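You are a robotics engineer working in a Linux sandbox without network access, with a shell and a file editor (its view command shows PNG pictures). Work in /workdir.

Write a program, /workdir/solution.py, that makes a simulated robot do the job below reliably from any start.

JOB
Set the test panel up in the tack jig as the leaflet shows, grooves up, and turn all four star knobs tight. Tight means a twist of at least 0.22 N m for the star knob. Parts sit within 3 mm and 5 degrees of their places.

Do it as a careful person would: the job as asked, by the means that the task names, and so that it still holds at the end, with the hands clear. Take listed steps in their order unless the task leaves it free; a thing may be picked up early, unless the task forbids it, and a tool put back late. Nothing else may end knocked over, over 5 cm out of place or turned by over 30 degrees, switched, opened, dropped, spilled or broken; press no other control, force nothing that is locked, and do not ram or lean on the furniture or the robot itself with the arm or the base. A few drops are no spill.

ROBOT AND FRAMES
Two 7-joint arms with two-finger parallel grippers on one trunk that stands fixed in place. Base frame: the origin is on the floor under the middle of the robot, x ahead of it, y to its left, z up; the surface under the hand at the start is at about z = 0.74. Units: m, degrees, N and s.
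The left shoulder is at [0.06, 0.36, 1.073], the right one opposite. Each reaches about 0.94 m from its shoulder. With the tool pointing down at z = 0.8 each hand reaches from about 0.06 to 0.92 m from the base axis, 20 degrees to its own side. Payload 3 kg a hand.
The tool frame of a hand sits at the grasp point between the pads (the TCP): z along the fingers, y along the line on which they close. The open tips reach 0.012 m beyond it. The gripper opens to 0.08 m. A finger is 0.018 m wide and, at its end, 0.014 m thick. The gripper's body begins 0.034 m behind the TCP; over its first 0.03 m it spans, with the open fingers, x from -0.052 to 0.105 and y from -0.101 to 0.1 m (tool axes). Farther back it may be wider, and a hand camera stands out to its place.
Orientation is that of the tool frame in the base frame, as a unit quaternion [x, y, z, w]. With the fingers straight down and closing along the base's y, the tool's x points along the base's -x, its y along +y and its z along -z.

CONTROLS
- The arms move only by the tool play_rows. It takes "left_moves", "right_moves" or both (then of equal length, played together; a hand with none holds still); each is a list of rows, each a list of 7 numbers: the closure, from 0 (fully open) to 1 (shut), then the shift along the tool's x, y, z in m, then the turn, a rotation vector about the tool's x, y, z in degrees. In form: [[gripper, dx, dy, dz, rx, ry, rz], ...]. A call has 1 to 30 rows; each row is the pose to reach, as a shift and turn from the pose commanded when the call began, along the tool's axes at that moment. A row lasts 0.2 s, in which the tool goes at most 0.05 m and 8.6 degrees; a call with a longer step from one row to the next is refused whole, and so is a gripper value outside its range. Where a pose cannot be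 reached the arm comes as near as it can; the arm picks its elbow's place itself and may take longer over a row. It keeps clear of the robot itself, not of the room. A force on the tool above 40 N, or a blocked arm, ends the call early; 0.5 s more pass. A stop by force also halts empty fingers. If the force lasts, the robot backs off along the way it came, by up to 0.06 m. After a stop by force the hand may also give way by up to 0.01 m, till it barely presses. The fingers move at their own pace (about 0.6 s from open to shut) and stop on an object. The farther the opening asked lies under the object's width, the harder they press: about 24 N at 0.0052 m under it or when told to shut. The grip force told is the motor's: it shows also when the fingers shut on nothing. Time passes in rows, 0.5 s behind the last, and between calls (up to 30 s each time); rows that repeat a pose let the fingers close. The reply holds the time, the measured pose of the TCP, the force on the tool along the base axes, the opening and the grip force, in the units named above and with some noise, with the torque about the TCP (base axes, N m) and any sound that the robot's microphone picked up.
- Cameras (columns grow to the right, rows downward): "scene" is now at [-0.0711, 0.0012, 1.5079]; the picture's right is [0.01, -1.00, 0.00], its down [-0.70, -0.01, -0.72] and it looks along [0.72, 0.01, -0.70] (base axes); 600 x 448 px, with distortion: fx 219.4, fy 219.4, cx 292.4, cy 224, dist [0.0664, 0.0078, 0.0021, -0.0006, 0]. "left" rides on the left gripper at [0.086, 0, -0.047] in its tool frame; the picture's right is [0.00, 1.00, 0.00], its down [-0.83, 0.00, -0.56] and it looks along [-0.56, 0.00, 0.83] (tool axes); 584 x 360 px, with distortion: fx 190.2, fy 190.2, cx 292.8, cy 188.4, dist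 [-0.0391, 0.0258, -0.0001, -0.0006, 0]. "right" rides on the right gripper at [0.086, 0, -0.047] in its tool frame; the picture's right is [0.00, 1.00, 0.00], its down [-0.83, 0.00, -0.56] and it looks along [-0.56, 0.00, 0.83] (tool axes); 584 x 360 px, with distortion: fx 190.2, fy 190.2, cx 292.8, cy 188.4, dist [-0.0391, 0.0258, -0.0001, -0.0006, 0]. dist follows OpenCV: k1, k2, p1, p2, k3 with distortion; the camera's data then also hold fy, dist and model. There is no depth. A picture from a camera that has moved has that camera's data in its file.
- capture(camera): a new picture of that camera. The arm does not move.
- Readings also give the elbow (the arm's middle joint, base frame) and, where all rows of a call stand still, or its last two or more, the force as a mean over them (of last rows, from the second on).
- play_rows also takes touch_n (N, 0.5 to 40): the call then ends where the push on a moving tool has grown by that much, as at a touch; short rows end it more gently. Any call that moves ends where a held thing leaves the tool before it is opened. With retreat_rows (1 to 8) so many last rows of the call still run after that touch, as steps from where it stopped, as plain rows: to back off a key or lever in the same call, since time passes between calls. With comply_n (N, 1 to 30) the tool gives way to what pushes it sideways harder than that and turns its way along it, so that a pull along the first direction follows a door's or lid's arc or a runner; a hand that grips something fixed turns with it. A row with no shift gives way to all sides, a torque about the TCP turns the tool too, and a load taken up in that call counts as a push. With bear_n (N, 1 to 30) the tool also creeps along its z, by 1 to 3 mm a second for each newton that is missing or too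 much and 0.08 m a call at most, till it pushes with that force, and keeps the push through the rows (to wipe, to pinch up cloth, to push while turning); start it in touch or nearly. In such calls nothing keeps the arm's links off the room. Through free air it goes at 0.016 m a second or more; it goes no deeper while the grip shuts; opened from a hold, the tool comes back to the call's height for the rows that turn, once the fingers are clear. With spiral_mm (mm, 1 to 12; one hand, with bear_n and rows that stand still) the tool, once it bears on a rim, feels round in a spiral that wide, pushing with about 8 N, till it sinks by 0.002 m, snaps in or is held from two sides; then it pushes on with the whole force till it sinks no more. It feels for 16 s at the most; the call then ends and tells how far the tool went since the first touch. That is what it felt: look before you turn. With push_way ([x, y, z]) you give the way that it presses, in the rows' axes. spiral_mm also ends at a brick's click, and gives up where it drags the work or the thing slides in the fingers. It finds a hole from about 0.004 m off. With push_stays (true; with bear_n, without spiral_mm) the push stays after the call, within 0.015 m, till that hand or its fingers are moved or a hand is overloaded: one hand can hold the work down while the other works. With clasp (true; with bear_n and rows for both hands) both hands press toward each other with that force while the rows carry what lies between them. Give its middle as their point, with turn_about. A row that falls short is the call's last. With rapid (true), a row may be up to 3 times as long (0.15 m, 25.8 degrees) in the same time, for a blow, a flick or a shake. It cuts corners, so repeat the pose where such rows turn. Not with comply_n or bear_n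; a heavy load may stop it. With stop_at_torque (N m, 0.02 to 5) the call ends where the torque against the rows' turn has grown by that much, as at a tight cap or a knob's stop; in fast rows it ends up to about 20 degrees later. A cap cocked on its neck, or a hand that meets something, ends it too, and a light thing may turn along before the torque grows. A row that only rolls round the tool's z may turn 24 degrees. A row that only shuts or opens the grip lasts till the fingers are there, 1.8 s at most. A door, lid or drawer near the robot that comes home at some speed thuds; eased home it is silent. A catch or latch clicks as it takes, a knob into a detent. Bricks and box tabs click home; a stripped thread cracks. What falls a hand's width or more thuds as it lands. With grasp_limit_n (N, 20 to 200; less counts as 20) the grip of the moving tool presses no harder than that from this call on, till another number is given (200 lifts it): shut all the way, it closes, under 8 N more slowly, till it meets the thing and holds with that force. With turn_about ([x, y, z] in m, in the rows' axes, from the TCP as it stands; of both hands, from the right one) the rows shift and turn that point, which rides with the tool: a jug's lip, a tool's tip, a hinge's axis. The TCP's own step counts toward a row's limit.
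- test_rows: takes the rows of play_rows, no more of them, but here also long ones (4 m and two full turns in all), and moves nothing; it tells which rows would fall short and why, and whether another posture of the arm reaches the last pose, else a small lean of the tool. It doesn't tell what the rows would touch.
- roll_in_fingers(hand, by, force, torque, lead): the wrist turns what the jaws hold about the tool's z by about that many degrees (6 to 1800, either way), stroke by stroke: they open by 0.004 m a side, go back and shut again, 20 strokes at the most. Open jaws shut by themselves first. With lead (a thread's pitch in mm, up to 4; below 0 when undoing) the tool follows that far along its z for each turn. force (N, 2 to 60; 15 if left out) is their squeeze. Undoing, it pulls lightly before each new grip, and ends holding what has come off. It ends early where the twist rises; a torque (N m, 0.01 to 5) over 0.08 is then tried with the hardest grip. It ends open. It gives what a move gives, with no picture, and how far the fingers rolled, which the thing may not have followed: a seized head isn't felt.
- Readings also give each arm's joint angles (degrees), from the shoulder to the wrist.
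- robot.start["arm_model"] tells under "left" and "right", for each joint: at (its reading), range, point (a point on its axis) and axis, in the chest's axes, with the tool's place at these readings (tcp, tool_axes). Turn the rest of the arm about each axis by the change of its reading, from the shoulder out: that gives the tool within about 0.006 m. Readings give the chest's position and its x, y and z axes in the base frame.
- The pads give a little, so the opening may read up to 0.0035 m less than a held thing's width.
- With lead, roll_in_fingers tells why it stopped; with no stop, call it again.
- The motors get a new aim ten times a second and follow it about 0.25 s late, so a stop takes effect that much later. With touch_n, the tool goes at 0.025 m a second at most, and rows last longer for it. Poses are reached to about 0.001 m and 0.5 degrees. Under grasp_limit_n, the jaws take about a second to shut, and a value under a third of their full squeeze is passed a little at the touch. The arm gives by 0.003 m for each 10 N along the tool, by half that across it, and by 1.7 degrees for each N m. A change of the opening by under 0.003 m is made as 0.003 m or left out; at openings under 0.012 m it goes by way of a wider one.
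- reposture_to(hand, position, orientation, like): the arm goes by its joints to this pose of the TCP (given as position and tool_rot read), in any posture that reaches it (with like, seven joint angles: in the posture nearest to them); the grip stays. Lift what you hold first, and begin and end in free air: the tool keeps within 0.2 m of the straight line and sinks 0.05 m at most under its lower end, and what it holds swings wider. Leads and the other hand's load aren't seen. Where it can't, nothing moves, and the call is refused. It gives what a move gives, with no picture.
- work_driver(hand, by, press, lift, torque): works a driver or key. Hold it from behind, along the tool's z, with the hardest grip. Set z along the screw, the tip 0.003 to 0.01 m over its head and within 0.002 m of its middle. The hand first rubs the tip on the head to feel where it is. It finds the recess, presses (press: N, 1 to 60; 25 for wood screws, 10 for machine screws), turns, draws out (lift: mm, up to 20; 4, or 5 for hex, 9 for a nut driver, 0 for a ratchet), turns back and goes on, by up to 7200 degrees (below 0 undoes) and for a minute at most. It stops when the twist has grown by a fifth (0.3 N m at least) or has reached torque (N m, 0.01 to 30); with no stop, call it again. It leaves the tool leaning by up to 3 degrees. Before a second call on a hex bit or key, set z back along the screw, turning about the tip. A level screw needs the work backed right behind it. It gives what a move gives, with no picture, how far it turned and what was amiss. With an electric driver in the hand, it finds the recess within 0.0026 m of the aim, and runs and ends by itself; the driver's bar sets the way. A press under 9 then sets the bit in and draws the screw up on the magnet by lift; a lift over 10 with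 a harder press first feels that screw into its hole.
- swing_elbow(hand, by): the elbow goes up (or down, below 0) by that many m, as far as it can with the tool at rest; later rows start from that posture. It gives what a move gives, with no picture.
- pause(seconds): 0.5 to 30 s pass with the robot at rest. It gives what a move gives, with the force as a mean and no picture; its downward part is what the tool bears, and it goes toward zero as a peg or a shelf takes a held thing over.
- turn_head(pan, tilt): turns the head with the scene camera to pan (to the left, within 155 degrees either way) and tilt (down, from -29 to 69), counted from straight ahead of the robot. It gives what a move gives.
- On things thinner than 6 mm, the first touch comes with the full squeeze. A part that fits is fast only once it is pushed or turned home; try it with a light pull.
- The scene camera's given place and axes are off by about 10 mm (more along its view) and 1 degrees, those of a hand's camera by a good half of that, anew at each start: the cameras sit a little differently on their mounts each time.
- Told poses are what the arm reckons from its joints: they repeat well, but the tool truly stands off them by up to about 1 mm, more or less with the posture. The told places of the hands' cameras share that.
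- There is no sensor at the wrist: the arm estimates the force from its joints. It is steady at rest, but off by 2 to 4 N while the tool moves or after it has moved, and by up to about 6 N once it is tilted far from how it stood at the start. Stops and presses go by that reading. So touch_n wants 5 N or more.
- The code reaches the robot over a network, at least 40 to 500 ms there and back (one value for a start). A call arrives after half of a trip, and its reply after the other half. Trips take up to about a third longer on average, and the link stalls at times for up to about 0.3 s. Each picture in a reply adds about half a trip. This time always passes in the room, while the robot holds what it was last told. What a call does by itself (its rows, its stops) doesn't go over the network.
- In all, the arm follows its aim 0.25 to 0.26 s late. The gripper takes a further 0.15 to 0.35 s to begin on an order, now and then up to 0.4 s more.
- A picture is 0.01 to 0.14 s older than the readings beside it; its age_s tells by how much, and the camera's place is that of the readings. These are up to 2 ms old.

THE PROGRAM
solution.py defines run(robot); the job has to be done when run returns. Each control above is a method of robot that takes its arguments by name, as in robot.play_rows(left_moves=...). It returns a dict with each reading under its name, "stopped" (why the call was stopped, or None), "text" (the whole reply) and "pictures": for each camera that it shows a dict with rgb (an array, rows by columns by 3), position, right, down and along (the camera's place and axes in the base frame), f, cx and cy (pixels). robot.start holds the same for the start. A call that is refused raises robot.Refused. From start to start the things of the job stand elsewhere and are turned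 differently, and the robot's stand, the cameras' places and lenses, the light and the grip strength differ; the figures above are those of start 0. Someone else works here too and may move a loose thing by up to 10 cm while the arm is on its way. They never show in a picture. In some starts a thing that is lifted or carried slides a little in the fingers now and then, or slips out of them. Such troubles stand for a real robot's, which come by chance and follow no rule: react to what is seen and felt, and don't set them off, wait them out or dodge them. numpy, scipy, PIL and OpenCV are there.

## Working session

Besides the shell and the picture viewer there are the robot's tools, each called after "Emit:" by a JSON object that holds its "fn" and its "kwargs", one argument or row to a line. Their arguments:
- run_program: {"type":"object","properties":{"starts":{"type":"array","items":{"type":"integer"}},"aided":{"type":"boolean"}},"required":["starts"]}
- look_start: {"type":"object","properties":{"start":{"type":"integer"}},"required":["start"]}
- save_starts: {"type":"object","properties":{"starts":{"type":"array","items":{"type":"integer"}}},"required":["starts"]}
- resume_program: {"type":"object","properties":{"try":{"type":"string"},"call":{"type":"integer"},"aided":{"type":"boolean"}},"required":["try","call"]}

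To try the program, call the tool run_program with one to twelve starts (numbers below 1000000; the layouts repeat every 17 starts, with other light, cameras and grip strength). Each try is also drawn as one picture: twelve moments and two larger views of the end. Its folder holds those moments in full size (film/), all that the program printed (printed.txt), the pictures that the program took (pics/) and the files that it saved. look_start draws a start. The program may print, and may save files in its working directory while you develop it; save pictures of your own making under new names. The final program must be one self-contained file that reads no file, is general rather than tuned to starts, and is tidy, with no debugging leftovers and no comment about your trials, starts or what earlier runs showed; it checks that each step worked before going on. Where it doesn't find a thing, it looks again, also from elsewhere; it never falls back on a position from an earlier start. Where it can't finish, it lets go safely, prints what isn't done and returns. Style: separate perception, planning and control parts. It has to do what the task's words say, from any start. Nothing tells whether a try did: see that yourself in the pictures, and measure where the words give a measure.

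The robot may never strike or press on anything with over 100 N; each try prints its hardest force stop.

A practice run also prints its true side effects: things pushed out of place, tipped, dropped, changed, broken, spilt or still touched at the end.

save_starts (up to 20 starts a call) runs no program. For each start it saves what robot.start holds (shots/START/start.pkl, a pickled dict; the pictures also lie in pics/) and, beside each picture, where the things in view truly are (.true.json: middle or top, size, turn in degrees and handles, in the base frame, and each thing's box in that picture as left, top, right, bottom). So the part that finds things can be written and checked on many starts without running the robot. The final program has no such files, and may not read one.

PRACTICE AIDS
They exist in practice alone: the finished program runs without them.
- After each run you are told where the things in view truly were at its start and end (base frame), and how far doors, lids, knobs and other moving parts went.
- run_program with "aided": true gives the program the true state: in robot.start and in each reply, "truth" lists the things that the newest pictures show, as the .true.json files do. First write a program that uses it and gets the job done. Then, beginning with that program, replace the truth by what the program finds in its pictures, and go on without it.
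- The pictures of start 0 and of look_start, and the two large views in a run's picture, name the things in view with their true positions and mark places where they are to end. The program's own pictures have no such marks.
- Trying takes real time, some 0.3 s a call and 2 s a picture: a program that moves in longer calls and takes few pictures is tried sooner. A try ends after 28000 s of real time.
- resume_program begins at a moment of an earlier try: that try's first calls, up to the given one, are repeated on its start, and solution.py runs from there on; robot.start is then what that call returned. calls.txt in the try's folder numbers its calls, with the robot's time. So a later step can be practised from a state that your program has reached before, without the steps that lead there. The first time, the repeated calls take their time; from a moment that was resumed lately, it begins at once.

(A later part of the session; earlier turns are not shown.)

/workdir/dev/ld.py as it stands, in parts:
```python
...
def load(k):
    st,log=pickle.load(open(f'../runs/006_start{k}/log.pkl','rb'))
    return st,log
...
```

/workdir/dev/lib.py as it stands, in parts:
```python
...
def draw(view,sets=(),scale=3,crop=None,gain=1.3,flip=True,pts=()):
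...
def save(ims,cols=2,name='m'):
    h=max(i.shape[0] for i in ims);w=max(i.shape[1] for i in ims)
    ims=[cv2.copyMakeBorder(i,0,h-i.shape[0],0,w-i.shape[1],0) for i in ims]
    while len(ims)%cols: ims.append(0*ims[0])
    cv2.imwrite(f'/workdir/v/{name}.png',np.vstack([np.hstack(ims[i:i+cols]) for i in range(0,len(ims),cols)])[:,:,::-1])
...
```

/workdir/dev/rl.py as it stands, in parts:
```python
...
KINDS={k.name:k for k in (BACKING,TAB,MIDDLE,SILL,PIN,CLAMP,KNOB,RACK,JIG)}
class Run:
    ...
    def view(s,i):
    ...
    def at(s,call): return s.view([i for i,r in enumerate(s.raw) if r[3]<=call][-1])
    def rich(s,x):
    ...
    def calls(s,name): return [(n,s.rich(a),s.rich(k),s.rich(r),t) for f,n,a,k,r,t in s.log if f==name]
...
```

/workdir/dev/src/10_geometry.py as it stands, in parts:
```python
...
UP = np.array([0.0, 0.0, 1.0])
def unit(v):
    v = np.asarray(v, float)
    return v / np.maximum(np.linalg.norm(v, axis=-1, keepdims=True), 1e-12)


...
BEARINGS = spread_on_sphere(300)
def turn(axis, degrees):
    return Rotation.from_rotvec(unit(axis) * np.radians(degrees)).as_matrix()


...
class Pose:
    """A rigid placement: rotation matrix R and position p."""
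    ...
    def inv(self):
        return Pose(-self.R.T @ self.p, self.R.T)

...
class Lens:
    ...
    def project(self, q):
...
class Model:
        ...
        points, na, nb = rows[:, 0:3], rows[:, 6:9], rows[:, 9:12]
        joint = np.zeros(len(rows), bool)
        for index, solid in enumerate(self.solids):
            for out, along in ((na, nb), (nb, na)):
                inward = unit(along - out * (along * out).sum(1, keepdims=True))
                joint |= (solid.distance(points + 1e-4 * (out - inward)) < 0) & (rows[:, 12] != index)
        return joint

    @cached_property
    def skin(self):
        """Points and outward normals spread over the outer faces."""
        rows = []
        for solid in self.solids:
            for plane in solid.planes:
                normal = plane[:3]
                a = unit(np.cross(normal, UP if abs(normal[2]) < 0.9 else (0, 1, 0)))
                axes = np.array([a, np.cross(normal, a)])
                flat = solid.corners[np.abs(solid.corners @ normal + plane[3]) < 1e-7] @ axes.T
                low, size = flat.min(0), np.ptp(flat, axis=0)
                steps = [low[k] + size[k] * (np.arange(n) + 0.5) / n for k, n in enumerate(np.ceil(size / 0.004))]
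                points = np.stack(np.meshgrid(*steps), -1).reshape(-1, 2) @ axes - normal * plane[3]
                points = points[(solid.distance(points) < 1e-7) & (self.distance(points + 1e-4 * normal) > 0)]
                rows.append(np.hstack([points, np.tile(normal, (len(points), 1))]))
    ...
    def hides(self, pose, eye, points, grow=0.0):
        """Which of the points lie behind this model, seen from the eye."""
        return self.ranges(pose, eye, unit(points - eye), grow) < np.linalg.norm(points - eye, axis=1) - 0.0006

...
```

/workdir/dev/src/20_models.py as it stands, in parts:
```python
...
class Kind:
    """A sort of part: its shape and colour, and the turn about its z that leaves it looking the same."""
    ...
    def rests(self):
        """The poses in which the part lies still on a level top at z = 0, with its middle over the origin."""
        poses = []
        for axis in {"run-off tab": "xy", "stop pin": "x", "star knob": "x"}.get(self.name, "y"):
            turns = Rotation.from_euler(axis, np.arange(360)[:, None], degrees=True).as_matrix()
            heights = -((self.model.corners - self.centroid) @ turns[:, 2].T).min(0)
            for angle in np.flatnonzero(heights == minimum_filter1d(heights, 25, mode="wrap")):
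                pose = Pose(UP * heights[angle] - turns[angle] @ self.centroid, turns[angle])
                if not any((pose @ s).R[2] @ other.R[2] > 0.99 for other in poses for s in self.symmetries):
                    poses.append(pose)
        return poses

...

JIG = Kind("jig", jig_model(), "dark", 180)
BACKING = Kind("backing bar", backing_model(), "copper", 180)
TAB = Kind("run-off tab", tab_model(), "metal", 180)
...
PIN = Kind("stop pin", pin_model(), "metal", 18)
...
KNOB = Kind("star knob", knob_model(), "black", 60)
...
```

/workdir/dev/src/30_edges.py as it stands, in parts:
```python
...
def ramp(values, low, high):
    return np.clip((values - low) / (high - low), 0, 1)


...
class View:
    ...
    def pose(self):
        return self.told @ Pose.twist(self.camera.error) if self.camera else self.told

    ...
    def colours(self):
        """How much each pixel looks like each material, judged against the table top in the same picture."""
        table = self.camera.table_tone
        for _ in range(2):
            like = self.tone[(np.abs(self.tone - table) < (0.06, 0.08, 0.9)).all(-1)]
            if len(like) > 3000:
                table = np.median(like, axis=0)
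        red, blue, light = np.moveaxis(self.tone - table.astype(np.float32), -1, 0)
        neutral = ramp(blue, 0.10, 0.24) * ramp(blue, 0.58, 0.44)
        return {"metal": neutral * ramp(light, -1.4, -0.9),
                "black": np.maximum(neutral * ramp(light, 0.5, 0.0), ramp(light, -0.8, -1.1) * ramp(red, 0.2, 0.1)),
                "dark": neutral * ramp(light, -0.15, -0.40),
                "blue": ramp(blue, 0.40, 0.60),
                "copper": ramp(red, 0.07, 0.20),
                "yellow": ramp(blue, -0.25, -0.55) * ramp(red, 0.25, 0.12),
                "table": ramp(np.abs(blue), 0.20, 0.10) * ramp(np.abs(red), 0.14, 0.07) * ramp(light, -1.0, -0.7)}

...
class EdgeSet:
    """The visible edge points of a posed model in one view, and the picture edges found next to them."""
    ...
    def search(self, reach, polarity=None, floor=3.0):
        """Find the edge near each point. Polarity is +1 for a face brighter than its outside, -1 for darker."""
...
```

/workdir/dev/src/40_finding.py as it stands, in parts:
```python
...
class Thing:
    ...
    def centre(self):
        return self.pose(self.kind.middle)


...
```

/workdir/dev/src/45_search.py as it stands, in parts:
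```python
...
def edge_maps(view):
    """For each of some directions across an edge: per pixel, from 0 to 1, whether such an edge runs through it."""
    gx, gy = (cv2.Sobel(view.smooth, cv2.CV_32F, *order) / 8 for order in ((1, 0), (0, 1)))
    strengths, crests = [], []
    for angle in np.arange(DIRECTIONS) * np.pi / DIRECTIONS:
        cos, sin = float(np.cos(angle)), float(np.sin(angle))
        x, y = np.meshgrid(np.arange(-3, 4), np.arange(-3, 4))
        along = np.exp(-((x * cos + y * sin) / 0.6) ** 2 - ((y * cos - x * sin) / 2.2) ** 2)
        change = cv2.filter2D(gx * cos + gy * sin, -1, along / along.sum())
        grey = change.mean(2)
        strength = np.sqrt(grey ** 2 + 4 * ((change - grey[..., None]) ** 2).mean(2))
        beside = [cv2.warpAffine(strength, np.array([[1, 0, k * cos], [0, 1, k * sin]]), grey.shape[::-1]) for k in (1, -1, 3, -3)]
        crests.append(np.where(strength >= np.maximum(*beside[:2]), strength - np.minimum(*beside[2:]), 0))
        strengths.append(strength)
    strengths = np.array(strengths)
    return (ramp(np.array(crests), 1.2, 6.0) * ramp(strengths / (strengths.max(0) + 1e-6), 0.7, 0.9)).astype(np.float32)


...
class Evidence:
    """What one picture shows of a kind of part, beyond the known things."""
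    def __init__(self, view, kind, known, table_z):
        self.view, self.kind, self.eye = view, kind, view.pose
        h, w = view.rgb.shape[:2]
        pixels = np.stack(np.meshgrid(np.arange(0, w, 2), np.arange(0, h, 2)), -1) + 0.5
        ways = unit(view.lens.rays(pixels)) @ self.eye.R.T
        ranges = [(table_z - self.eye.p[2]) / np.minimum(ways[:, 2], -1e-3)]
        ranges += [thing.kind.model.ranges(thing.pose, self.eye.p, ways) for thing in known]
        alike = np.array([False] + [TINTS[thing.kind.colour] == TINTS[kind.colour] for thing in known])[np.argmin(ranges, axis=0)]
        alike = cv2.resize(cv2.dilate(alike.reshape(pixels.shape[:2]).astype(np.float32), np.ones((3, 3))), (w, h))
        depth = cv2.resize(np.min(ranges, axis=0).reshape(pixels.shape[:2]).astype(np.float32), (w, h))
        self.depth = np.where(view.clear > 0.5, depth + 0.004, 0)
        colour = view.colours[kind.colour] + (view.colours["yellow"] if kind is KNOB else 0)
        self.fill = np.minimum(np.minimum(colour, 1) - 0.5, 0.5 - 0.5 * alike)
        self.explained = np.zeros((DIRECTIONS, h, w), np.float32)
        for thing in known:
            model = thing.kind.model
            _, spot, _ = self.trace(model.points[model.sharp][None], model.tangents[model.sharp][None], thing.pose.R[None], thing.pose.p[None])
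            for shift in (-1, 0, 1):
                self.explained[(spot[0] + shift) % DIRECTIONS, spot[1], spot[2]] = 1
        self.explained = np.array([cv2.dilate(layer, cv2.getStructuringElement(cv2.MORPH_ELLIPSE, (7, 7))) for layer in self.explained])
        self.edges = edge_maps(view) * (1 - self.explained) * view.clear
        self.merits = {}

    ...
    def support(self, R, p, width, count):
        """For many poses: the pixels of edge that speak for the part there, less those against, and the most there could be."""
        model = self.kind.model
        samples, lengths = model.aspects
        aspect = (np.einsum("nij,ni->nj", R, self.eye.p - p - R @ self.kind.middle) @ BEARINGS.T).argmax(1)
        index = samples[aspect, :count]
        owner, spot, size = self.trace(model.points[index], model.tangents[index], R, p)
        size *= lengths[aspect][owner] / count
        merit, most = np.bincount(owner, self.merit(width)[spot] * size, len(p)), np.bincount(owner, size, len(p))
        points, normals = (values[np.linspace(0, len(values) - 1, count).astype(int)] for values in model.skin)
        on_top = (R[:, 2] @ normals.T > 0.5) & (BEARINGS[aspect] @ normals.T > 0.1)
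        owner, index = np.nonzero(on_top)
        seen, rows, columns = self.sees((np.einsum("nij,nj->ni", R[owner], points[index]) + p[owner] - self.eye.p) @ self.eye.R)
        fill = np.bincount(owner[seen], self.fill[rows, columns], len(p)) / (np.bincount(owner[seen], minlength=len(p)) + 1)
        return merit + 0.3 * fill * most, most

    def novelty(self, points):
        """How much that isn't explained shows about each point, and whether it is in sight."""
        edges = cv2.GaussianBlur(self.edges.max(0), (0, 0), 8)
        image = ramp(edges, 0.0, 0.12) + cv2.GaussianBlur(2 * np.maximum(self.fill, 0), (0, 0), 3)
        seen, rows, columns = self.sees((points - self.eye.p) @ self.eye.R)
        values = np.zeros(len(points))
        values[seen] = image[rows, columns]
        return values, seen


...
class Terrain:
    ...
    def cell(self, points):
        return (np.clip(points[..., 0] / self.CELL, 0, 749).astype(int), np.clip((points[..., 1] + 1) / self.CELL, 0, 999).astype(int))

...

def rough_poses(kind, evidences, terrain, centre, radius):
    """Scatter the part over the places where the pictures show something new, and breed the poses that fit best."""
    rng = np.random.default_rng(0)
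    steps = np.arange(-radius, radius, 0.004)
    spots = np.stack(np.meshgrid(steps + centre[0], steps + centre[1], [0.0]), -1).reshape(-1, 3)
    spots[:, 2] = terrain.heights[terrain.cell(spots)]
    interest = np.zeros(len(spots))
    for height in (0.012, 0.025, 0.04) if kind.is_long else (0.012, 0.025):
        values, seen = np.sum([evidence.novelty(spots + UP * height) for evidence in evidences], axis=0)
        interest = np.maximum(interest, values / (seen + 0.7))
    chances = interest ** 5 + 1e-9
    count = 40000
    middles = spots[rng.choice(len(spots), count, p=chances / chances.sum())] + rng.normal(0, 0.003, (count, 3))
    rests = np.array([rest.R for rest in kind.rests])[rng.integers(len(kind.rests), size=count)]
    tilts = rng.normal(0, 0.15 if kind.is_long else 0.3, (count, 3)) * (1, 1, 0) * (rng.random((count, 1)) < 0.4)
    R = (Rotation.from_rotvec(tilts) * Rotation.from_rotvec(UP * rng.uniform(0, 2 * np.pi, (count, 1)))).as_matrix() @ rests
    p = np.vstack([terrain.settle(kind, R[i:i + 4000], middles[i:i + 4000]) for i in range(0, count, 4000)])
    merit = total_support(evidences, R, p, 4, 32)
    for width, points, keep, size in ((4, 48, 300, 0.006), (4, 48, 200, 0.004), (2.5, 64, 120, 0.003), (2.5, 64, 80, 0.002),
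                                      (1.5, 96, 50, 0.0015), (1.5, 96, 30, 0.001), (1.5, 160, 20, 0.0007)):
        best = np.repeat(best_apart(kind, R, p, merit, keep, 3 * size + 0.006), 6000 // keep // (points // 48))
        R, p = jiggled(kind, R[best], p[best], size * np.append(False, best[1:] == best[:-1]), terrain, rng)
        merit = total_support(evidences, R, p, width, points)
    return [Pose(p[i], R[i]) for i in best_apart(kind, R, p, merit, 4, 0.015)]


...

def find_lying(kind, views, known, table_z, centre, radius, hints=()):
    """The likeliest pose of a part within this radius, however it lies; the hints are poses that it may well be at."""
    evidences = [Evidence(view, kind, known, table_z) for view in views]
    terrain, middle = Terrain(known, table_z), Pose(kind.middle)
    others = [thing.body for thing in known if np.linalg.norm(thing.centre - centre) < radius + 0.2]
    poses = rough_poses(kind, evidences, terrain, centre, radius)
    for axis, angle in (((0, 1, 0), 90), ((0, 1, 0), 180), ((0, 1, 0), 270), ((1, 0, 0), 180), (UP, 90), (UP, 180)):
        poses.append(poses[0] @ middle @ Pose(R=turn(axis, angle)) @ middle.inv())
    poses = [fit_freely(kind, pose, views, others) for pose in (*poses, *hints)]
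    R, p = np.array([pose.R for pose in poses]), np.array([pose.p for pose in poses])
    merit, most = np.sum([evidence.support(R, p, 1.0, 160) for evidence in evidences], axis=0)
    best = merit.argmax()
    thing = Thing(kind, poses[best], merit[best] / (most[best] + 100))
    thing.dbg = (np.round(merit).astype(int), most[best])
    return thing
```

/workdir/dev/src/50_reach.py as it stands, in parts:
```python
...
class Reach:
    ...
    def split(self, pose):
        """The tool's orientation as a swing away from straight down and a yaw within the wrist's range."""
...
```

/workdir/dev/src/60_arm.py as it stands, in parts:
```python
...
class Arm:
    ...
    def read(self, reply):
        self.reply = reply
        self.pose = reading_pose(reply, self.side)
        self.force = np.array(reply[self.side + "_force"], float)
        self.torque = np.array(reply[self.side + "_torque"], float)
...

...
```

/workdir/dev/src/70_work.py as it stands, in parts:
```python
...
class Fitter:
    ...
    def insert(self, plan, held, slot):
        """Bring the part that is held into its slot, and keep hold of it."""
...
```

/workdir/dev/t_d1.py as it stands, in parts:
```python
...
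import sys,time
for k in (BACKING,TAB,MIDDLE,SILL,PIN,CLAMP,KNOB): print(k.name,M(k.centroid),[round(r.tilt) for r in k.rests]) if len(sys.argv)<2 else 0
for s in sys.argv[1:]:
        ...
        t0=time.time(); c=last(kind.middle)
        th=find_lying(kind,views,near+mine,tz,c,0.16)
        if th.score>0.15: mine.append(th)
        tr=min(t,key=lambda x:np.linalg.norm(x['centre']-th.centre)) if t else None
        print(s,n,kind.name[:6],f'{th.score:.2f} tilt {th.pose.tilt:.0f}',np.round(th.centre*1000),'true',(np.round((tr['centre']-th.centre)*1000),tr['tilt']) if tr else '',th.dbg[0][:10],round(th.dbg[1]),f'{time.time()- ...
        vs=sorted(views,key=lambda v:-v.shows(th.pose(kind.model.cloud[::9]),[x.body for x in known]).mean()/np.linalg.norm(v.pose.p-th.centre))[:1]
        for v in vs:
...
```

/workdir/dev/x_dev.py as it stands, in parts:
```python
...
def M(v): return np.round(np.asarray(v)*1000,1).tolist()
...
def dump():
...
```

View /workdir/v/m.png

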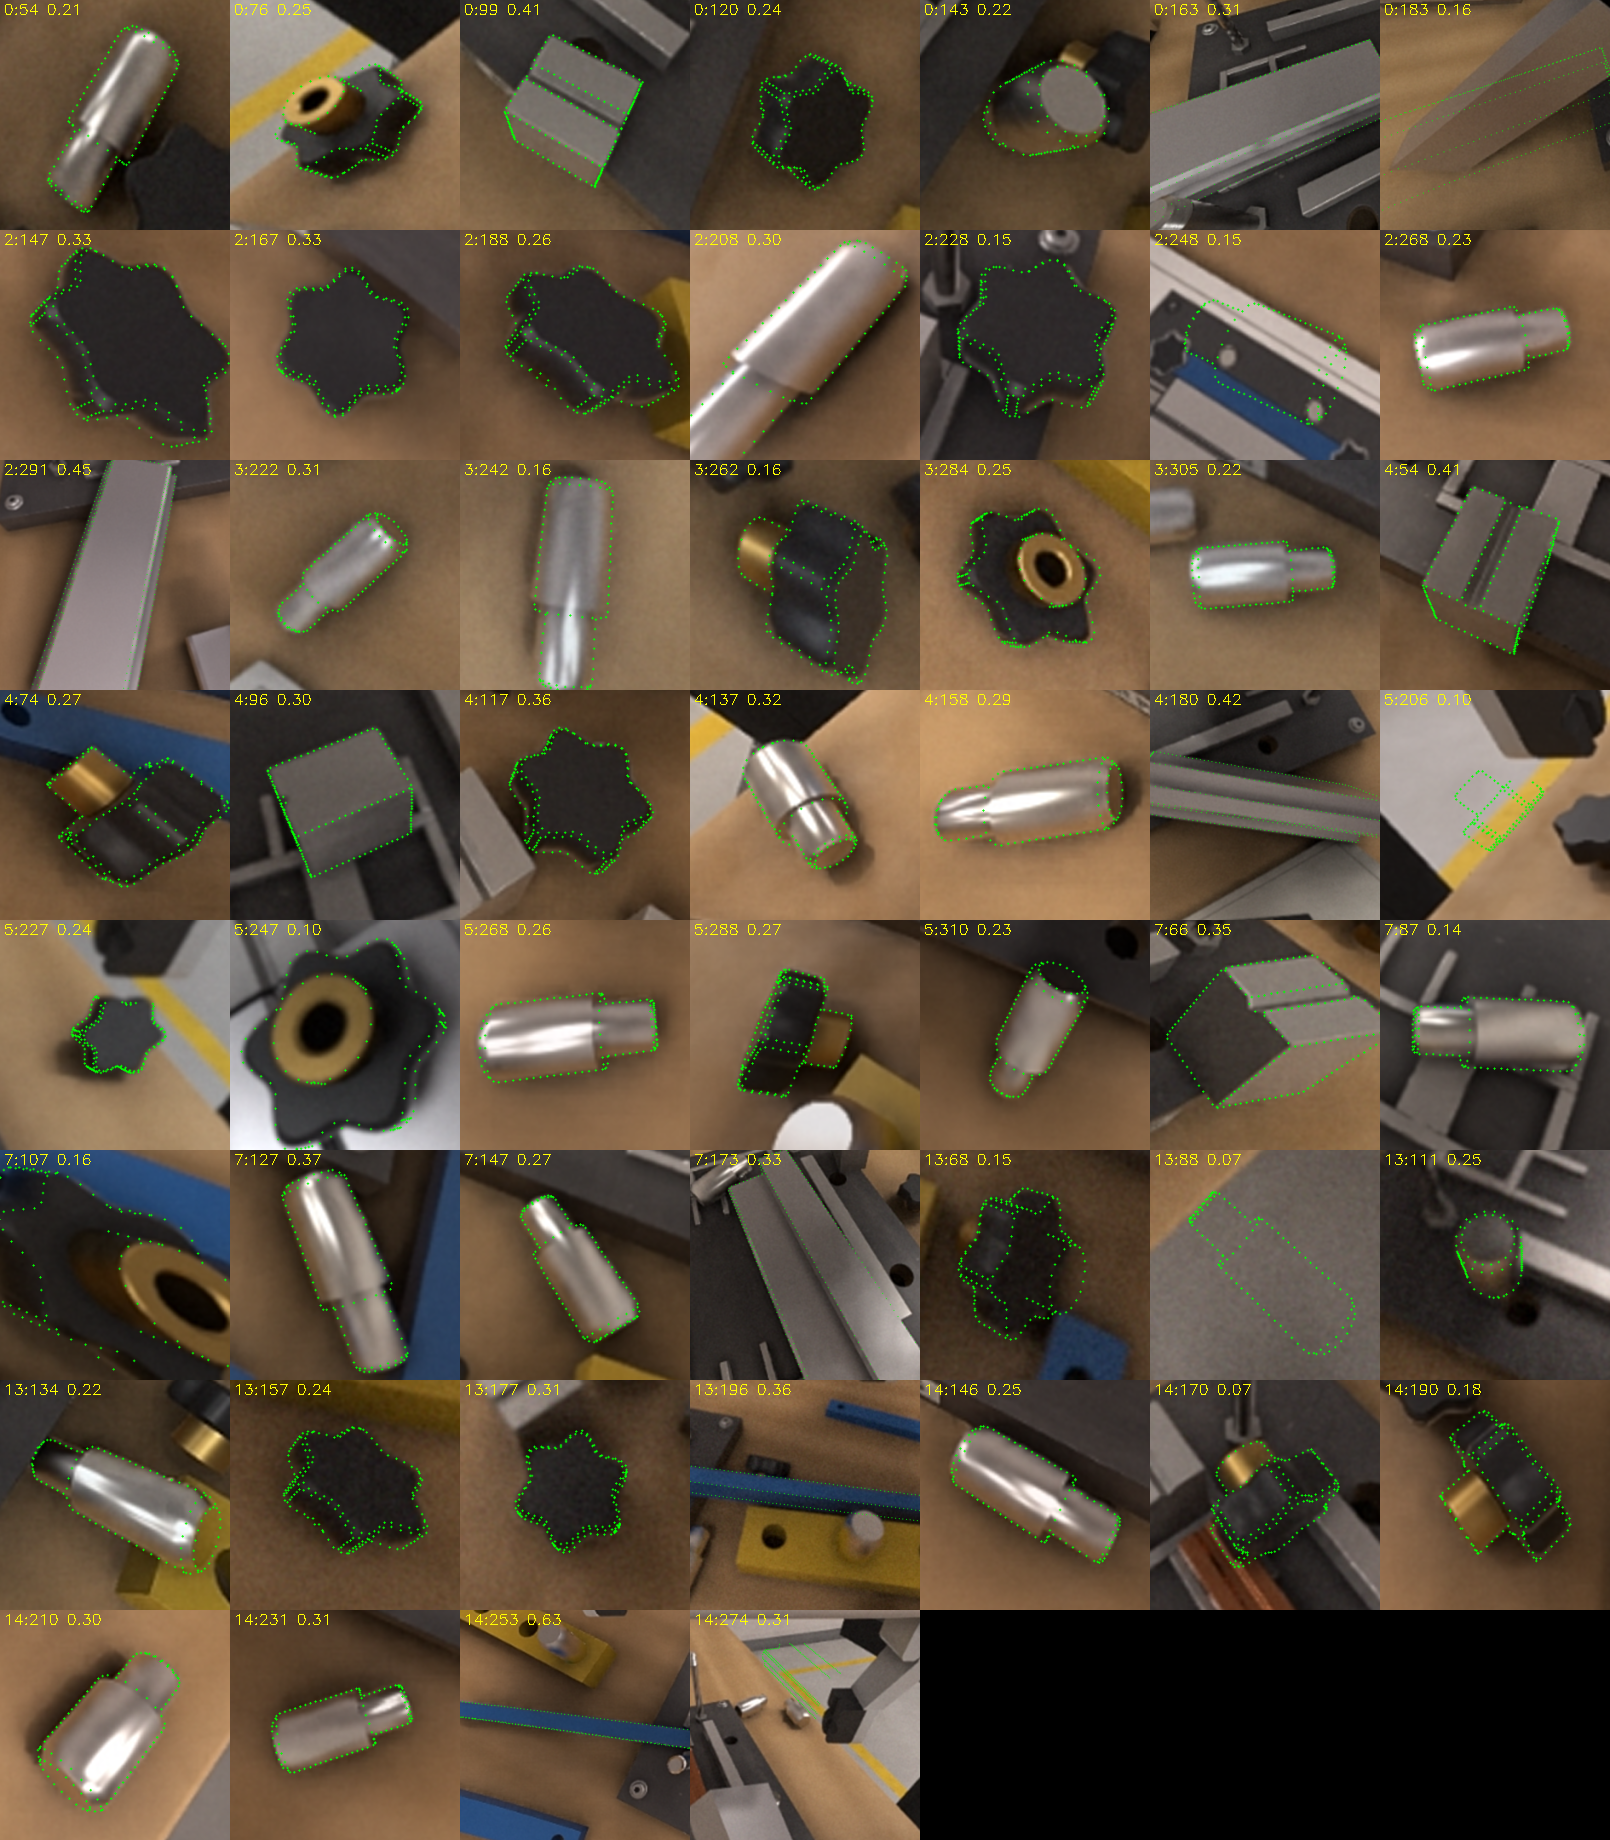

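```bash
cd /workdir/dev; python - <<'E'
s=open('src/45_search.py').read()
s=s.replace('''    gx, gy = (cv2.Sobel(view.smooth, cv2.CV_32F, *order) / 8 for order in ((1, 0), (0, 1)))
''','''    image = 20 * np.sqrt(view.smooth + 20)
    gx, gy = (cv2.Sobel(image, cv2.CV_32F, *order) / 8 for order in ((1, 0), (0, 1)))
''')
s=s.replace('''        colour = view.colours[kind.colour] + (view.colours["yellow"] if kind is KNOB else 0)
        self.fill = np.minimum(np.minimum(colour, 1) - 0.5, 0.5 - 0.5 * alike)
''','''        self.fill = np.array([np.minimum(view.colours[kind.colour] - 0.5, 0.5 - 0.5 * alike), 2 * view.colours["brass"] - 0.7])
''')
s=s.replace('''        on_top = (R[:, 2] @ normals.T > 0.5) & (BEARINGS[aspect] @ normals.T > 0.1)
        owner, index = np.nonzero(on_top)
''','''        on_top = R[:, 2] @ normals.T > (0.5 if self.kind.colour == "metal" else -0.5)
        owner, index = np.nonzero(on_top & model.skin_aspects[aspect][:, pick])
''')
s=s.replace('''        points, normals = (values[np.linspace(0, len(values) - 1, count).astype(int)] for values in model.skin)
''','''        pick = np.linspace(0, len(model.skin[0]) - 1, count).astype(int)
        points, normals = (values[pick] for values in model.skin)
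''')
s=s.replace('''        fill = np.bincount(owner[seen], self.fill[rows, columns], len(p))''','''        on_hub = (points[index[seen], 2] < 0.0119) & (self.kind is KNOB)
        fill = np.bincount(owner[seen], self.fill[on_hub.astype(int), rows, columns], len(p))''')
s=s.replace("2 * np.maximum(self.fill, 0)","2 * np.maximum(self.fill[0], 0)")
s=s.replace('''def rough_poses(kind, evidences, terrain, centre, radius):''','''def rough_poses(kind, evidences, terrain, area):''')
s=s.replace('''    steps = np.arange(-radius, radius, 0.004)
    spots = np.stack(np.meshgrid(steps + centre[0], steps + centre[1], [0.0]), -1).reshape(-1, 3)
    spots[:, 2] = terrain.heights[terrain.cell(spots)]
''','''    spots = np.column_stack([area, terrain.heights[terrain.cell(area)]])
''')
s=s.replace('''    tilts = rng.normal(0, 0.15 if kind.is_long else 0.3, (count, 3)) * (1, 1, 0) * (rng.random((count, 1)) < 0.4)
''','''    tilts = rng.normal(0, (0.15 if kind.is_long else 0.35, 0.35, 0), (count, 3)) * (rng.random((count, 1)) < 0.4)
''')
s=s.replace('''(Rotation.from_rotvec(tilts) * Rotation.from_rotvec(UP * rng.uniform(0, 2 * np.pi, (count, 1))))''','''(Rotation.from_rotvec(UP * rng.uniform(0, 2 * np.pi, (count, 1))) * Rotation.from_rotvec(tilts))''')
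s=s.replace('''def find_lying(kind, views, known, table_z, centre, radius, hints=()):
    """The likeliest pose of a part within this radius, however it lies; the hints are poses that it may well be at."""''','''def find_lying(kind, views, known, table_z, area, hints=()):
    """The likeliest pose of a part over these spots, however it lies; the hints are poses that it may well be at."""''')
s=s.replace('''    others = [thing.body for thing in known if np.linalg.norm(thing.centre - centre) < radius + 0.2]
    poses = rough_poses(kind, evidences, terrain, centre, radius)
''','''    others = [thing.body for thing in known]
    poses = rough_poses(kind, evidences, terrain, area)
''')
open('src/45_search.py','w').write(s)
s=open('src/10_geometry.py').read()
s+='''
    @cached_property
    def skin_aspects(self):
        """For each of the BEARINGS: which points of the skin are seen from there."""
        points, normals = self.skin
        return np.array([(normals @ bearing > 0.2) & ~self.hides(Pose(), bearing * 10, points) for bearing in BEARINGS])
'''
open('src/10_geometry.py','w').write(s)
s=open('src/30_edges.py').read()
s=s.replace('''                "table": ramp(''','''                "brass": ramp(blue, -0.05, -0.25),
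                "table": ramp(''')
open('src/30_edges.py','w').write(s)
s=open('src/20_models.py').read()
i=s.index('    @cached_property\n    def centroid'); j=s.index('JIG = Kind(')
s=s[:i].rstrip()+'\n\n\n'+s[j:]
s=s.replace("        poses = []\n        for axis in {","        poses, centroid = [], self.model.skin[0].mean(0)\n        for axis in {").replace('self.centroid','centroid')
open('src/20_models.py','w').write(s)
s=open('t_d1.py').read()
s=s.replace("M(k.centroid),","")
s=s.replace("th=find_lying(kind,views,near+mine,tz,c,0.16)","""st=np.arange(-.2,.2,.004); area=np.stack(np.meshgrid(st+c[0],st+c[1]),-1).reshape(-1,2); area=area[(area[:,0]>0.54)&(area[:,0]<0.95)&(np.linalg.norm(area-c[:2],axis=1)<0.2)]
        th=find_lying(kind,views,near+mine,tz,area)""")
s=s.replace("th.score>0.15","th.score>0.12")
s=s.replace("""        print(s,n,kind.name[:6],f'{th.score:.2f} tilt {th.pose.tilt:.0f}',np.round(th.centre*1000),'true',(np.round((tr['centre']-th.centre)*1000),tr['tilt']) if tr else '',th.dbg[0][:10],round(th.dbg[1]),f'{time.time()-t0:.0f}s',flush=True)
""","""        ok=tr and np.linalg.norm(tr['centre']-th.centre)<0.004 and abs(tr['tilt']-th.pose.tilt)<5
        print(f'{s}:{n}',kind.name.split()[1][:3],f'{th.score:.2f} t{th.pose.tilt:.0f}',end=' ok| ' if ok else f" {np.round(th.centre*1000).astype(int).tolist()} {(tr['centre'],tr['tilt']) if tr else ''}| ",flush=True)
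""")
open('t_d1.py','w').write(s)
E
python t_d1.py; export OMP_NUM_THREADS=1; time (python t_d1.py 0 2 3 4 > /tmp/a.txt 2>&1 & python t_d1.py 5 7 13 14 >/tmp/b.txt 2>&1; wait); cat /tmp/a.txt /tmp/b.txt
```

```text
backing bar [0, 90, 180]
run-off tab [0, 90, 180, 90]
middle plank [0, 180]
sill plank [0, 90, 149, 90, 66]
stop pin [0, 90, 180]
clamp bar [0, 90, 180]
star knob [0, 53, 90, 180]
0:54 pin 0.22 t90 ok| 0:76 kno 0.36 t179 [547, -45, 752] ([0.621, -0.243, 0.757], 90)| 0:99 tab 0.42 t1 ok| 0:120 kno 0.30 t55 [781, -112, 755] | 0:143 pin 0.26 t0 ok| 0:163 pla 0.32 t0 ok| 0:183 pla 0.16 t8 ok| 2:147 kno 0.28 t2 [665, -191, 753] | 2:167 kno 0.32 t3 ok| 2:188 kno 0.24 t1 [755, -141, 753] | 2:208 pin 0.31 t91 ok| 2:228 kno 0.16 t1 [806, -80, 773] | 2:248 pin 0.15 t70 ok| 2:268 pin 0.25 t91 ok| 2:291 pla 0.44 t9 ok| 3:222 pin 0.33 t91 ok| 3:242 pin 0.16 t91 ok| 3:262 kno 0.24 t55 [649, -245, 753] | 3:284 kno 0.35 t179 ok| 3:305 pin 0.24 t90 ok| 4:54 tab 0.42 t0 ok| 4:74 kno 0.34 t89 [804, -197, 758] | 4:96 tab 0.30 t90 ok| 4:117 kno 0.36 t2 [611, -124, 754] | 4:137 pin 0.33 t90 ok| 4:158 pin 0.27 t91 ok| 4:180 pla 0.41 t106 ok| 5:206 kno 0.05 t45 [528, -65, 753] | 5:227 kno 0.27 t53 ok| 5:247 kno 0.19 t179 [745, 108, 808] | 5:268 pin 0.27 t90 ok| 5:288 kno 0.35 t54 [719, -140, 753] | 5:310 pin 0.26 t57 ok| 7:66 tab 0.35 t1 ok| 7:87 pin 0.15 t90 ok| 7:107 kno 0.21 t160 [799, -218, 759] | 7:127 pin 0.37 t90 ok| 7:147 pin 0.26 t90 ok| 7:173 pla 0.33 t0 ok| 13:68 kno 0.23 t54 ok| 13:88 pin 0.05 t84 [624, -13, 752] ([0.619, -0.015, 0.751], 90)| 13:111 pin 0.25 t2 ok| 13:134 pin 0.23 t50 ok| 13:157 kno 0.26 t2 [708, -232, 753] | 13:177 kno 0.32 t4 [619, -134, 753] | 13:196 bar 0.44 t91 ok| 14:146 pin 0.26 t92 ok| 14:170 kno 0.14 t91 [802, 118, 787] ([0.145, -0.594, 0.017],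 90)| 14:190 kno 0.30 t90 [707, -300, 757] | 14:210 pin 0.31 t96 [561, -41, 750] ([0.561, -0.043, 0.751], 90)| 14:231 pin 0.33 t89 ok| 14:253 bar 0.62 t91 ok| 14:274 pla 0.11 t24 [527, 179, 771] ([0.719, 0.216, 0.798], 62)| 
real	3m23.923s
user	6m30.897s
sys	0m4.338s
```

```bash
cd /workdir/dev; cat > t_d2.py <<'E'
from rl import *
R=Run('015_start13'); ims=[]
for n,(kind,last,views,known,tz),k,r,t in R.calls('drop'):
    if n==88:
        c=np.array([.619,-.015,.751])
        for v in views:
            e=Evidence(v,kind,known,tz); u=v.project(c); x0,y0=np.clip(u-50,0,(484,260)).astype(int)
            ims.append(cv2.resize(v.rgb[y0:y0+100,x0:x0+100],(200,200)))
            m=np.dstack([e.edges.max(0),e.explained.max(0)*.4,e.fill[0]*.5+.25])*255
            ims.append(cv2.resize(m[y0:y0+100,x0:x0+100].astype(np.uint8),(200,200)))
save(ims,4)
E
python t_d2.py
```

```text
(no output)
```

View /workdir/v/m.png

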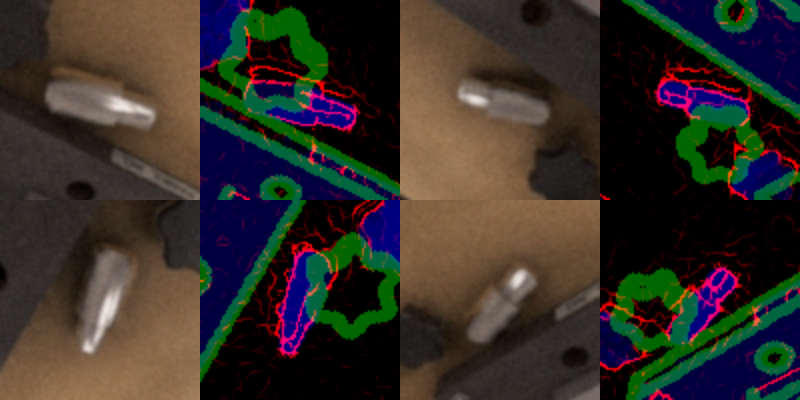

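```bash
cd /workdir/dev; cat > t_h0.py <<'E'
from rl import *
import sys
def truth(kind,pose,t):
    c=[x for x in t if x['name']==kind.name]
    if not c: return None
    x=min(c,key=lambda x:np.linalg.norm(x['centre']-pose(kind.middle))); d=np.array(x['centre'])-pose(kind.middle)
    return (d,x) if np.linalg.norm(d)<0.03 else None
data=[]
for d in sorted(glob.glob('/workdir/runs/01[45]_start*')):
    name=d.split('/')[-1]; R=Run.__new__(Run); R.dir=d; R.log,R.raw=pickle.load(open(d+'/log.pkl','rb')); R.cams={}; R.v={}
    for f,n,a,k,r,t in R.log:
        if f!='fit_held': continue
        kind,held,view,others=R.rich(a); tr=truth(kind,view.tool@held,t)
        if tr:
            dl=tr[0]@view.tool.R
            data.append((name,n,kind.name,dl,tr[1]['tilt'],(view.tool@held).tilt))
            if np.linalg.norm(dl[1:])>0.0022 or tr[1]['tilt']>1.5: print(name,n,kind.name,M(dl),'tilt',tr[1]['tilt'],'open',view.opening,'lean',round(np.degrees(np.arcsin(view.tool.R[2,0]))))
print(len(data))
E
python t_h0.py
```

```text
014_start1 83 run-off tab [-0.3, -1.4, 2.9] tilt 1 open 0.0295 lean 10
014_start2 207 stop pin [-2.6, -1.9, 1.6] tilt 0 open 0.0207 lean 8
014_start2 210 stop pin [-2.8, -0.9, 2.1] tilt 0 open 0.0207 lean 8
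014_start2 228 stop pin [-1.0, 0.1, 3.3] tilt 0 open 0.021 lean 8
014_start5 239 stop pin [-3.3, -0.4, -5.8] tilt 12 open 0.0213 lean 10
014_start5 257 stop pin [1.3, 0.6, -4.2] tilt 2 open 0.0213 lean 15
014_start6 191 sill plank [-0.2, 1.1, 5.4] tilt 0 open 0.0216 lean 10
014_start6 312 stop pin [-3.0, 0.6, -4.1] tilt 12 open 0.0209 lean 10
015_start13 42 backing bar [-6.4, -13.5, 17.6] tilt 90 open 0.0 lean 16
015_start3 104 run-off tab [-0.5, -1.3, -1.9] tilt 1 open 0.0297 lean 20
015_start5 119 run-off tab [-0.6, -0.5, -2.2] tilt 0 open 0.0296 lean 10
015_start5 176 sill plank [-1.3, -0.0, -2.4] tilt 0 open 0.0217 lean 22
233
```

```bash
cd /workdir/dev; cat >> src/45_search.py <<'E'


def find_slide(kind, held, view, known, table_z):
    """The pose in the tool's frame of a part that may have slid down between the pads, and swung if it is long."""
    down = unit((-UP @ view.tool.R) * (1, 0, 1))
    swings = np.arange(-12, 12.1, 1.0) if kind.is_long else (0,)
    moves = np.array(list(itertools.product(np.arange(-0.003, 0.016, 0.0005), (-0.002, 0, 0.002) if kind.is_long else (0,), swings)))
    poses = [Pose(down * slide + np.cross(down, (0, 1, 0)) * aside, turn((0, 1, 0), swing)) @ held for slide, aside, swing in moves]
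    R, p = view.tool.R @ np.array([pose.R for pose in poses]), view.tool(np.array([pose.p for pose in poses]))
    merit, most = Evidence(view, kind, known, table_z).support(R, p, 1.5, 160)
    merit = merit / (most.mean() + 1) - 0.004 * np.minimum(np.abs(moves) @ (1000, 1000, 1), 8)
    find_slide.dbg=(moves[merit.argmax()],merit.max(),merit[np.abs(moves@(1000,1000,1)).argmin()])
    return poses[merit.argmax()]
E
cat > t_h1.py <<'E'
from rl import *
import sys
def truth(kind,pose,t):
    c=[x for x in t if x['name']==kind.name]
    if not c: return None
    x=min(c,key=lambda x:np.linalg.norm(x['centre']-pose(kind.middle))); d=np.array(x['centre'])-pose(kind.middle)
    return (d,x) if np.linalg.norm(d)<0.012 else None
out=[]
for name in sys.argv[2:]:
    d='/workdir/runs/'+name; R=Run.__new__(Run); R.dir=d; R.log,R.raw=pickle.load(open(d+'/log.pkl','rb')); R.cams={}; R.v={}
    for f,n,a,k,r,t in R.log:
        if f!='fit_held': continue
        kind,held,view,others=R.rich(a); tr=truth(kind,view.tool@held,t)
        known=[Thing([k for k in KINDS.values() if k.model is m][0],p) for m,p in others]
        if view.opening<0.005: continue
        find_slide(kind,held,view,known,0.74); mv,m,m0=find_slide.dbg
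        out.append((name,n,kind.name,mv,m,m0,tr and tr[0],tr and tr[1]['tilt'])); R.v={}
pickle.dump(out,open(sys.argv[1],'wb'))
E
export OMP_NUM_THREADS=1; time (python t_h1.py /tmp/h1.pkl 014_start{1,2,3,4,5} 015_start{3,5} & python t_h1.py /tmp/h2.pkl 014_start{6,7,8} 015_start{2,7,13,14,0,4}; wait)
cat > t_h2.py <<'E'
import pickle,numpy as np
o=pickle.load(open('/tmp/h1.pkl','rb'))+pickle.load(open('/tmp/h2.pkl','rb'))
for k in sorted({r[2] for r in o}):
    rs=[r for r in o if r[2]==k]; e=np.array([r[3][0]*1000+(r[6][2]*1000 if r[6] is not None else 0) for r in rs])
    print(k,len(rs),'err pct',np.round(np.percentile(e,[0,10,50,90,100]),1),'merit',np.round(np.percentile([r[4] for r in rs],[0,10,50]),2),'swing',np.percentile([r[3][2] for r in rs],[0,10,90,100]))
    for r,x in zip(rs,e):
        if abs(x)>2.6 or r[3][0]>0.0024: print('    ',r[0][2:],r[1],np.round(r[3]*(1000,1000,1),1),f'{r[4]:.2f} {r[5]:.2f}',None if r[6] is None else np.round(r[6]*1000,1),r[7])
E
python t_h2.py
```

```text
backing bar 45 err pct [-3.4 -0.4  1.5  2.8 15.2] merit [0.14 0.16 0.23] swing [-3.  -1.   4.4 12. ]
     4_start1 67 [2.5 0.  2. ] 0.20 0.03 [-1.4  2.2 -1. ] 1
     4_start2 45 [11.5  0.  12. ] 0.21 0.08 [ 0.5  0.4 -0. ] 0
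     4_start4 45 [7. 2. 0.] 0.18 0.03 [ 0.7  0.8 -0.3] 0
     4_start4 67 [3.5 0.  1. ] 0.17 -0.05 [-1.7  0.7  0.7] 0
     5_start5 42 [1. 0. 0.] 0.22 0.02 [0.1 0.7 1.8] 0
     5_start5 58 [1.5 0.  0. ] 0.25 0.09 [-0.1 -0.7  1.3] 0
     4_start6 66 [2.5 2.  9. ] 0.16 0.07 [1.  0.2 0.3] 1
     4_start7 45 [15.  0.  2.] 0.20 0.05 [-1.2  0.7  0.2] 0
     4_start7 67 [2.5 2.  9. ] 0.14 0.06 [ 1.3 -0.6  0.3] 0
     5_start2 45 [ 2.5 -2.  -3. ] 0.23 0.05 [ 0.8 -0.1  0.1] 0
     5_start2 58 [-3.  0. -1.] 0.19 -0.07 [-1.7  1.1 -0.4] 0
clamp bar 7 err pct [-2.6 -2.5 -1.   0.1  0.2] merit [0.35 0.35 0.4 ] swing [-1.  -1.   0.8  2. ]
middle plank 15 err pct [-3.  -2.4 -0.   0.4  1.9] merit [0.06 0.1  0.21] swing [-3.  -1.6  1.6  2. ]
     4_start2 140 [-2.5 -2.   0. ] 0.06 -0.06 [-1.9  0.8 -0.5] 0
run-off tab 89 err pct [-1.8 -1.  -0.   1.   1.7] merit [0.09 0.15 0.3 ] swing [0. 0. 0. 0.]
     4_start1 83 [3. 0. 0.] 0.20 -0.11 [ 0.2  1.4 -2.9] 1
sill plank 26 err pct [-0.9 -0.7  0.5  2.5  3.8] merit [0.   0.08 0.21] swing [-2. -1.  2.  4.]
     4_start3 154 [1.5 0.  1. ] 0.12 -0.16 [-0.4  0.4  1.2] 0
     4_start5 150 [2. 0. 4.] 0.10 -0.18 [0.4 0.2 1.6] 0
     5_start5 153 [2. 0. 4.] 0.07 -0.17 [-0.3 -0.3  1.8] 0
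     4_start6 191 [4.5 0.  2. ] 0.24 -0.11 [ 1.2  0.7 -5.3] 0
star knob 28 err pct [-1.5 -1.2 -0.5  0.   1.3] merit [0.15 0.21 0.27] swing [0. 0. 0. 0.]
stop pin 45 err pct [-3.  -1.2  0.1  1.4  2.7] merit [-0.07  0.27  0.37] swing [0. 0. 0. 0.]
     4_start2 210 [-0.5  0.   0. ] 0.18 0.11 [-2.5  0.9 -2.5] 0
     4_start2 228 [2.5 0.  0. ] 0.42 -0.21 [-0.6 -0.1 -3.4] 0
     4_start5 239 [-2.5  0.   0. ] -0.07 -0.16 [-4.2  0.5  5.2] 12
real	1m10.650s
user	1m50.821s
sys	0m6.755s
```

```bash
cd /workdir/dev; cat > t_h3.py <<'E'
from rl import *
import sys
ims=[]
for a in sys.argv[1:]:
    name,c=a.split(':'); R=Run(name)
    for n,(kind,held,view,others),k,r,t in R.calls('fit_held'):
        if n==int(c):
            e=EdgeSet(view,kind.model,view.tool@held,others).search(2)
            ims.append(draw(view,[e],scale=2,crop=(190,70,400,360),gain=1.1))
save(ims,3)
E
python t_h3.py 014_start2:45 014_start7:45 015_start2:58
```

```text
(no output)
```

View /workdir/v/m.png

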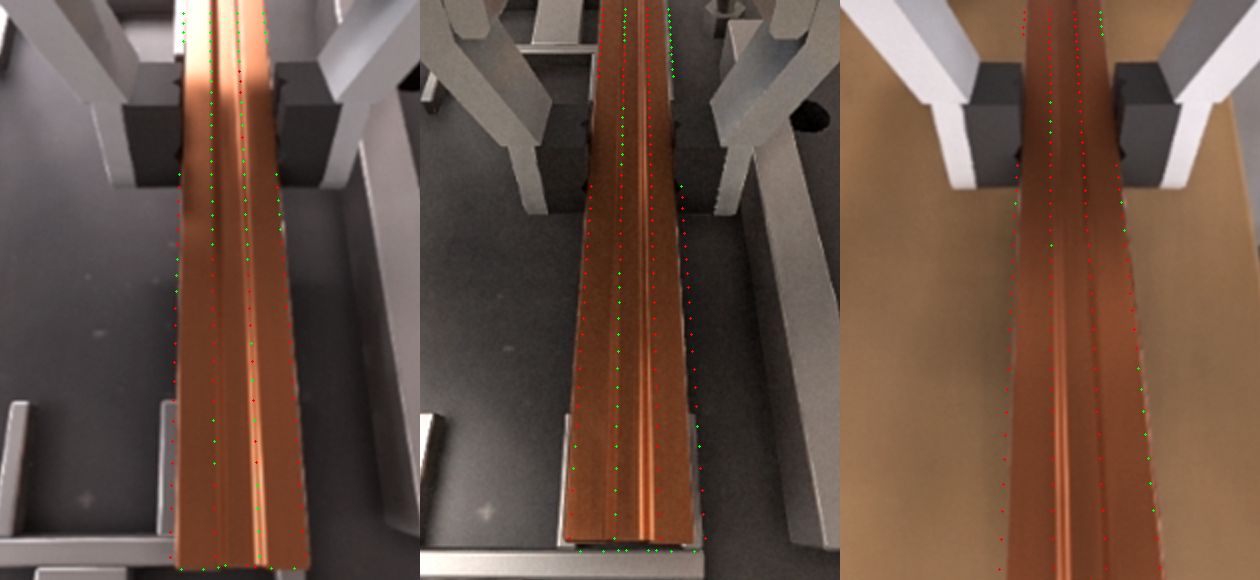

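```bash
cd /workdir/dev; cat > t_ins.py <<'E'
import glob,re,collections,sys
st=collections.defaultdict(list)
for f in sorted(glob.glob(f'/workdir/runs/{sys.argv[1]}_start*/notes.txt')):
    cur=None
    for l in open(f):
        m=re.match(r'\[\d+\] (backing bar|run-off tab|middle plank|sill plank|stop pin|clamp bar|star knob) ',l)
        if m: cur=[m.group(1),'']; 
        elif cur and '  lower' in l: cur[1]+='L'
        elif cur and '  firm' in l: cur[1]+='f'
        elif cur and '  spiral' in l: cur[1]+='s'
        elif cur and 'BLOCKED' in l: cur[1]+='!'
        elif cur and ' end ' in l: st[cur[0]].append(cur[1]); cur=None
for k,v in st.items(): print(k,dict(collections.Counter(v)))
E
python t_ins.py '01[45]'; python - <<'E'
import sys; sys.path.insert(0,'/workdir/dev')
from rl import *
import collections
# lateral offset of held parts per start/camera
for d in sorted(glob.glob('/workdir/runs/014_start*')):
    R=Run(d.split('/')[-1]); o=collections.defaultdict(list)
    for n,(kind,held,view,others),k,(seen,_),t in R.calls('fit_held'):
        if kind in(TAB,PIN,KNOB): o[id(view.camera)].append((seen@held.inv()).p)
    print(d[-6:],[(len(v),M(np.median(v,0))) for v in o.values()])
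E
```

```text
backing bar {'L': 15, 'Ls': 6, 'LsLsLs': 1}
run-off tab {'LsLsLsL': 1, 'Ls': 14, 'L': 27}
middle plank {'L': 5, 'LfLfLfLfLfLfLf!': 1}
sill plank {'L': 9, 'LfLfLfLfLfLfLf!': 1, 'LfLfLfLfLfLfLf': 1}
stop pin {'L': 7, 'LsLsLsLsLsLsLs!': 1, 'LLLLLLL!': 1}
clamp bar {'Lfs': 1, 'L': 1}
star knob {'Ls': 4}
start1 [(4, [-1.1, -0.2, -0.0]), (4, [-1.5, -0.0, -0.1])]
start2 [(8, [-0.8, -0.2, -0.3]), (17, [-0.9, 0.2, -0.1])]
start3 [(4, [-2.4, 0.1, -0.2]), (4, [-0.9, 0.3, 0.1])]
start4 [(4, [-2.0, -0.4, -0.4]), (2, [-1.7, 0.2, 0.0])]
start5 [(6, [-1.4, 0.0, -0.1]), (9, [-0.0, 0.2, 0.1])]
start6 [(6, [-0.7, 0.3, -0.0]), (10, [-1.3, 0.1, 0.2])]
start7 [(4, [-0.6, 0.6, 0.5]), (3, [-1.6, 0.2, -0.5])]
start8 []
```

```bash
cd /workdir/dev; grep -B16 -A2 BLOCKED /workdir/runs/01[45]*/notes.txt | grep -E "vision|BLOCK|lower 0 0|end|slide" | sed 's/.*runs.//; s/.notes.txt//; s/, /,/g' | cut -c1-170; grep -h -A18 "sill plank far\|sill plank near" /workdir/runs/015_start*/notes.txt | grep -E "lower|firm|slide|end" | sed 's/, /,/g' | head -20
```

```text
014_start2-[228]  vision [3.5,-0.0,0.5] [-0.0,0.2,-0.0] 0.36/25 jig [-0.4,-0.1,-0.0] [0.0,0.0,0.1] true [-0.6,-0.1,-3.4] yaw -1.2 tilt 0 open 0.021
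014_start2-[230]   lower 0 0 [0.6,-0.2,19.2] [2.4 0.3 0.4]
014_start2:[256]   ALL BLOCKED
014_start2-[259]  end 0.07 true [-9.5,-6.0,15.5] yaw -1.0 tilt 0
014_start5-[239]  vision [-1.8,-0.0,-0.1] [-0.0,0.2,-0.0] 0.17/58 jig [-0.0,-0.2,0.2] [0.0,0.0,-0.1] true [-4.2,0.5,5.2] yaw -2.0 tilt 12 open 0.0213
014_start5-[241]   lower 0 0 [-3.5,1.9,-7.1] [-0.9 -0.3  3.2]
014_start5-[244]  end 0.02 true [83.5,-4.0,-18.5] yaw -7.0 tilt 90
014_start5-[257]  vision [-3.6,0.1,-0.5] [-0.2,-1.3,-0.0] 0.52/44 jig [-0.2,-0.4,0.0] [0.0,0.0,0.0] true [0.2,-0.7,4.4] yaw 7.3 tilt 2 open 0.0213
014_start5-[259]   lower 0 0 [-2.9,3.0,33.6] [0.2 1.3 1.5]
014_start5:[278]   ALL BLOCKED
014_start5-[281]  end 0.27 true [0.5,0.0,-1.5] yaw -3.0 tilt 0
014_start6-[151]  vision [0.4,0.4,-1.3] [-0.0,0.5,0.0] 0.91/226 jig [0.1,-0.2,0.4] [0.0,0.0,0.0] true [0.6,-0.2,1.0] yaw 0.1 tilt 0 open 0.0538
014_start6-[153]   lower 0 0 [-0.0,0.0,2.6] [ 1.2 -0.6 -3. ]
014_start6:[179]   ALL BLOCKED
014_start6-[182]  end 0.35 true [0.0,-2.0,13.0] yaw 0.0 tilt 6
014_start6-[191]  vision [0.6,0.4,0.5] [-0.0,-2.8,0.1] 0.79/135 jig [0.2,-0.4,0.2] [0.0,0.0,0.1] true [1.2,0.7,-5.3] yaw 0.3 tilt 0 open 0.0216
014_start6-[193]   lower 0 0 [-1.5,1.5,15.2] [ 1.1  0.  -1.9]
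014_start6:[219]   ALL BLOCKED
014_start6-[221]   slide [-0.1,-1.5,4.3] [-0.5  3.6 -2.5]
014_start6-[224]  end 0.83 true [-0.5,-2.0,0.0] yaw 0.0 tilt 0
[171]   lower 0 0 [-1.5,-0.3,-0.7] [-1.6 -0.6  1.8]
[173]   slide [0.2,-0.3,-0.7] [-1.8 -1.2  0.2]
[176]  end 0.81 true [0.5,-1.0,0.0] yaw 0.0 tilt 0
[194]   lower 0 0 [1.4,0.2,-1.1] [-1.7  0.1 -0.3]
[196]   slide [-0.1,0.4,-0.9] [-2.1  0.7  0.4]
[199]  end 0.69 true [0.5,0.0,0.0] yaw 0.0 tilt 0
[155]   lower 0 0 [-1.4,-0.4,0.2] [0.  1.1 2.4]
[157]   slide [-0.2,-0.5,0.2] [ 3.   0.1 -1.5]
[160]  end 0.74 true [-0.5,-1.0,0.0] yaw 0.0 tilt 0
[180]   lower 0 0 [2.1,-0.3,-0.3] [3.2 1.  0.3]
[182]   slide [0.1,-0.2,-0.3] [ 0.4 -0.3  1.3]
[185]  end 0.6 true [0.5,0.0,0.0] yaw 0.0 tilt 0
```

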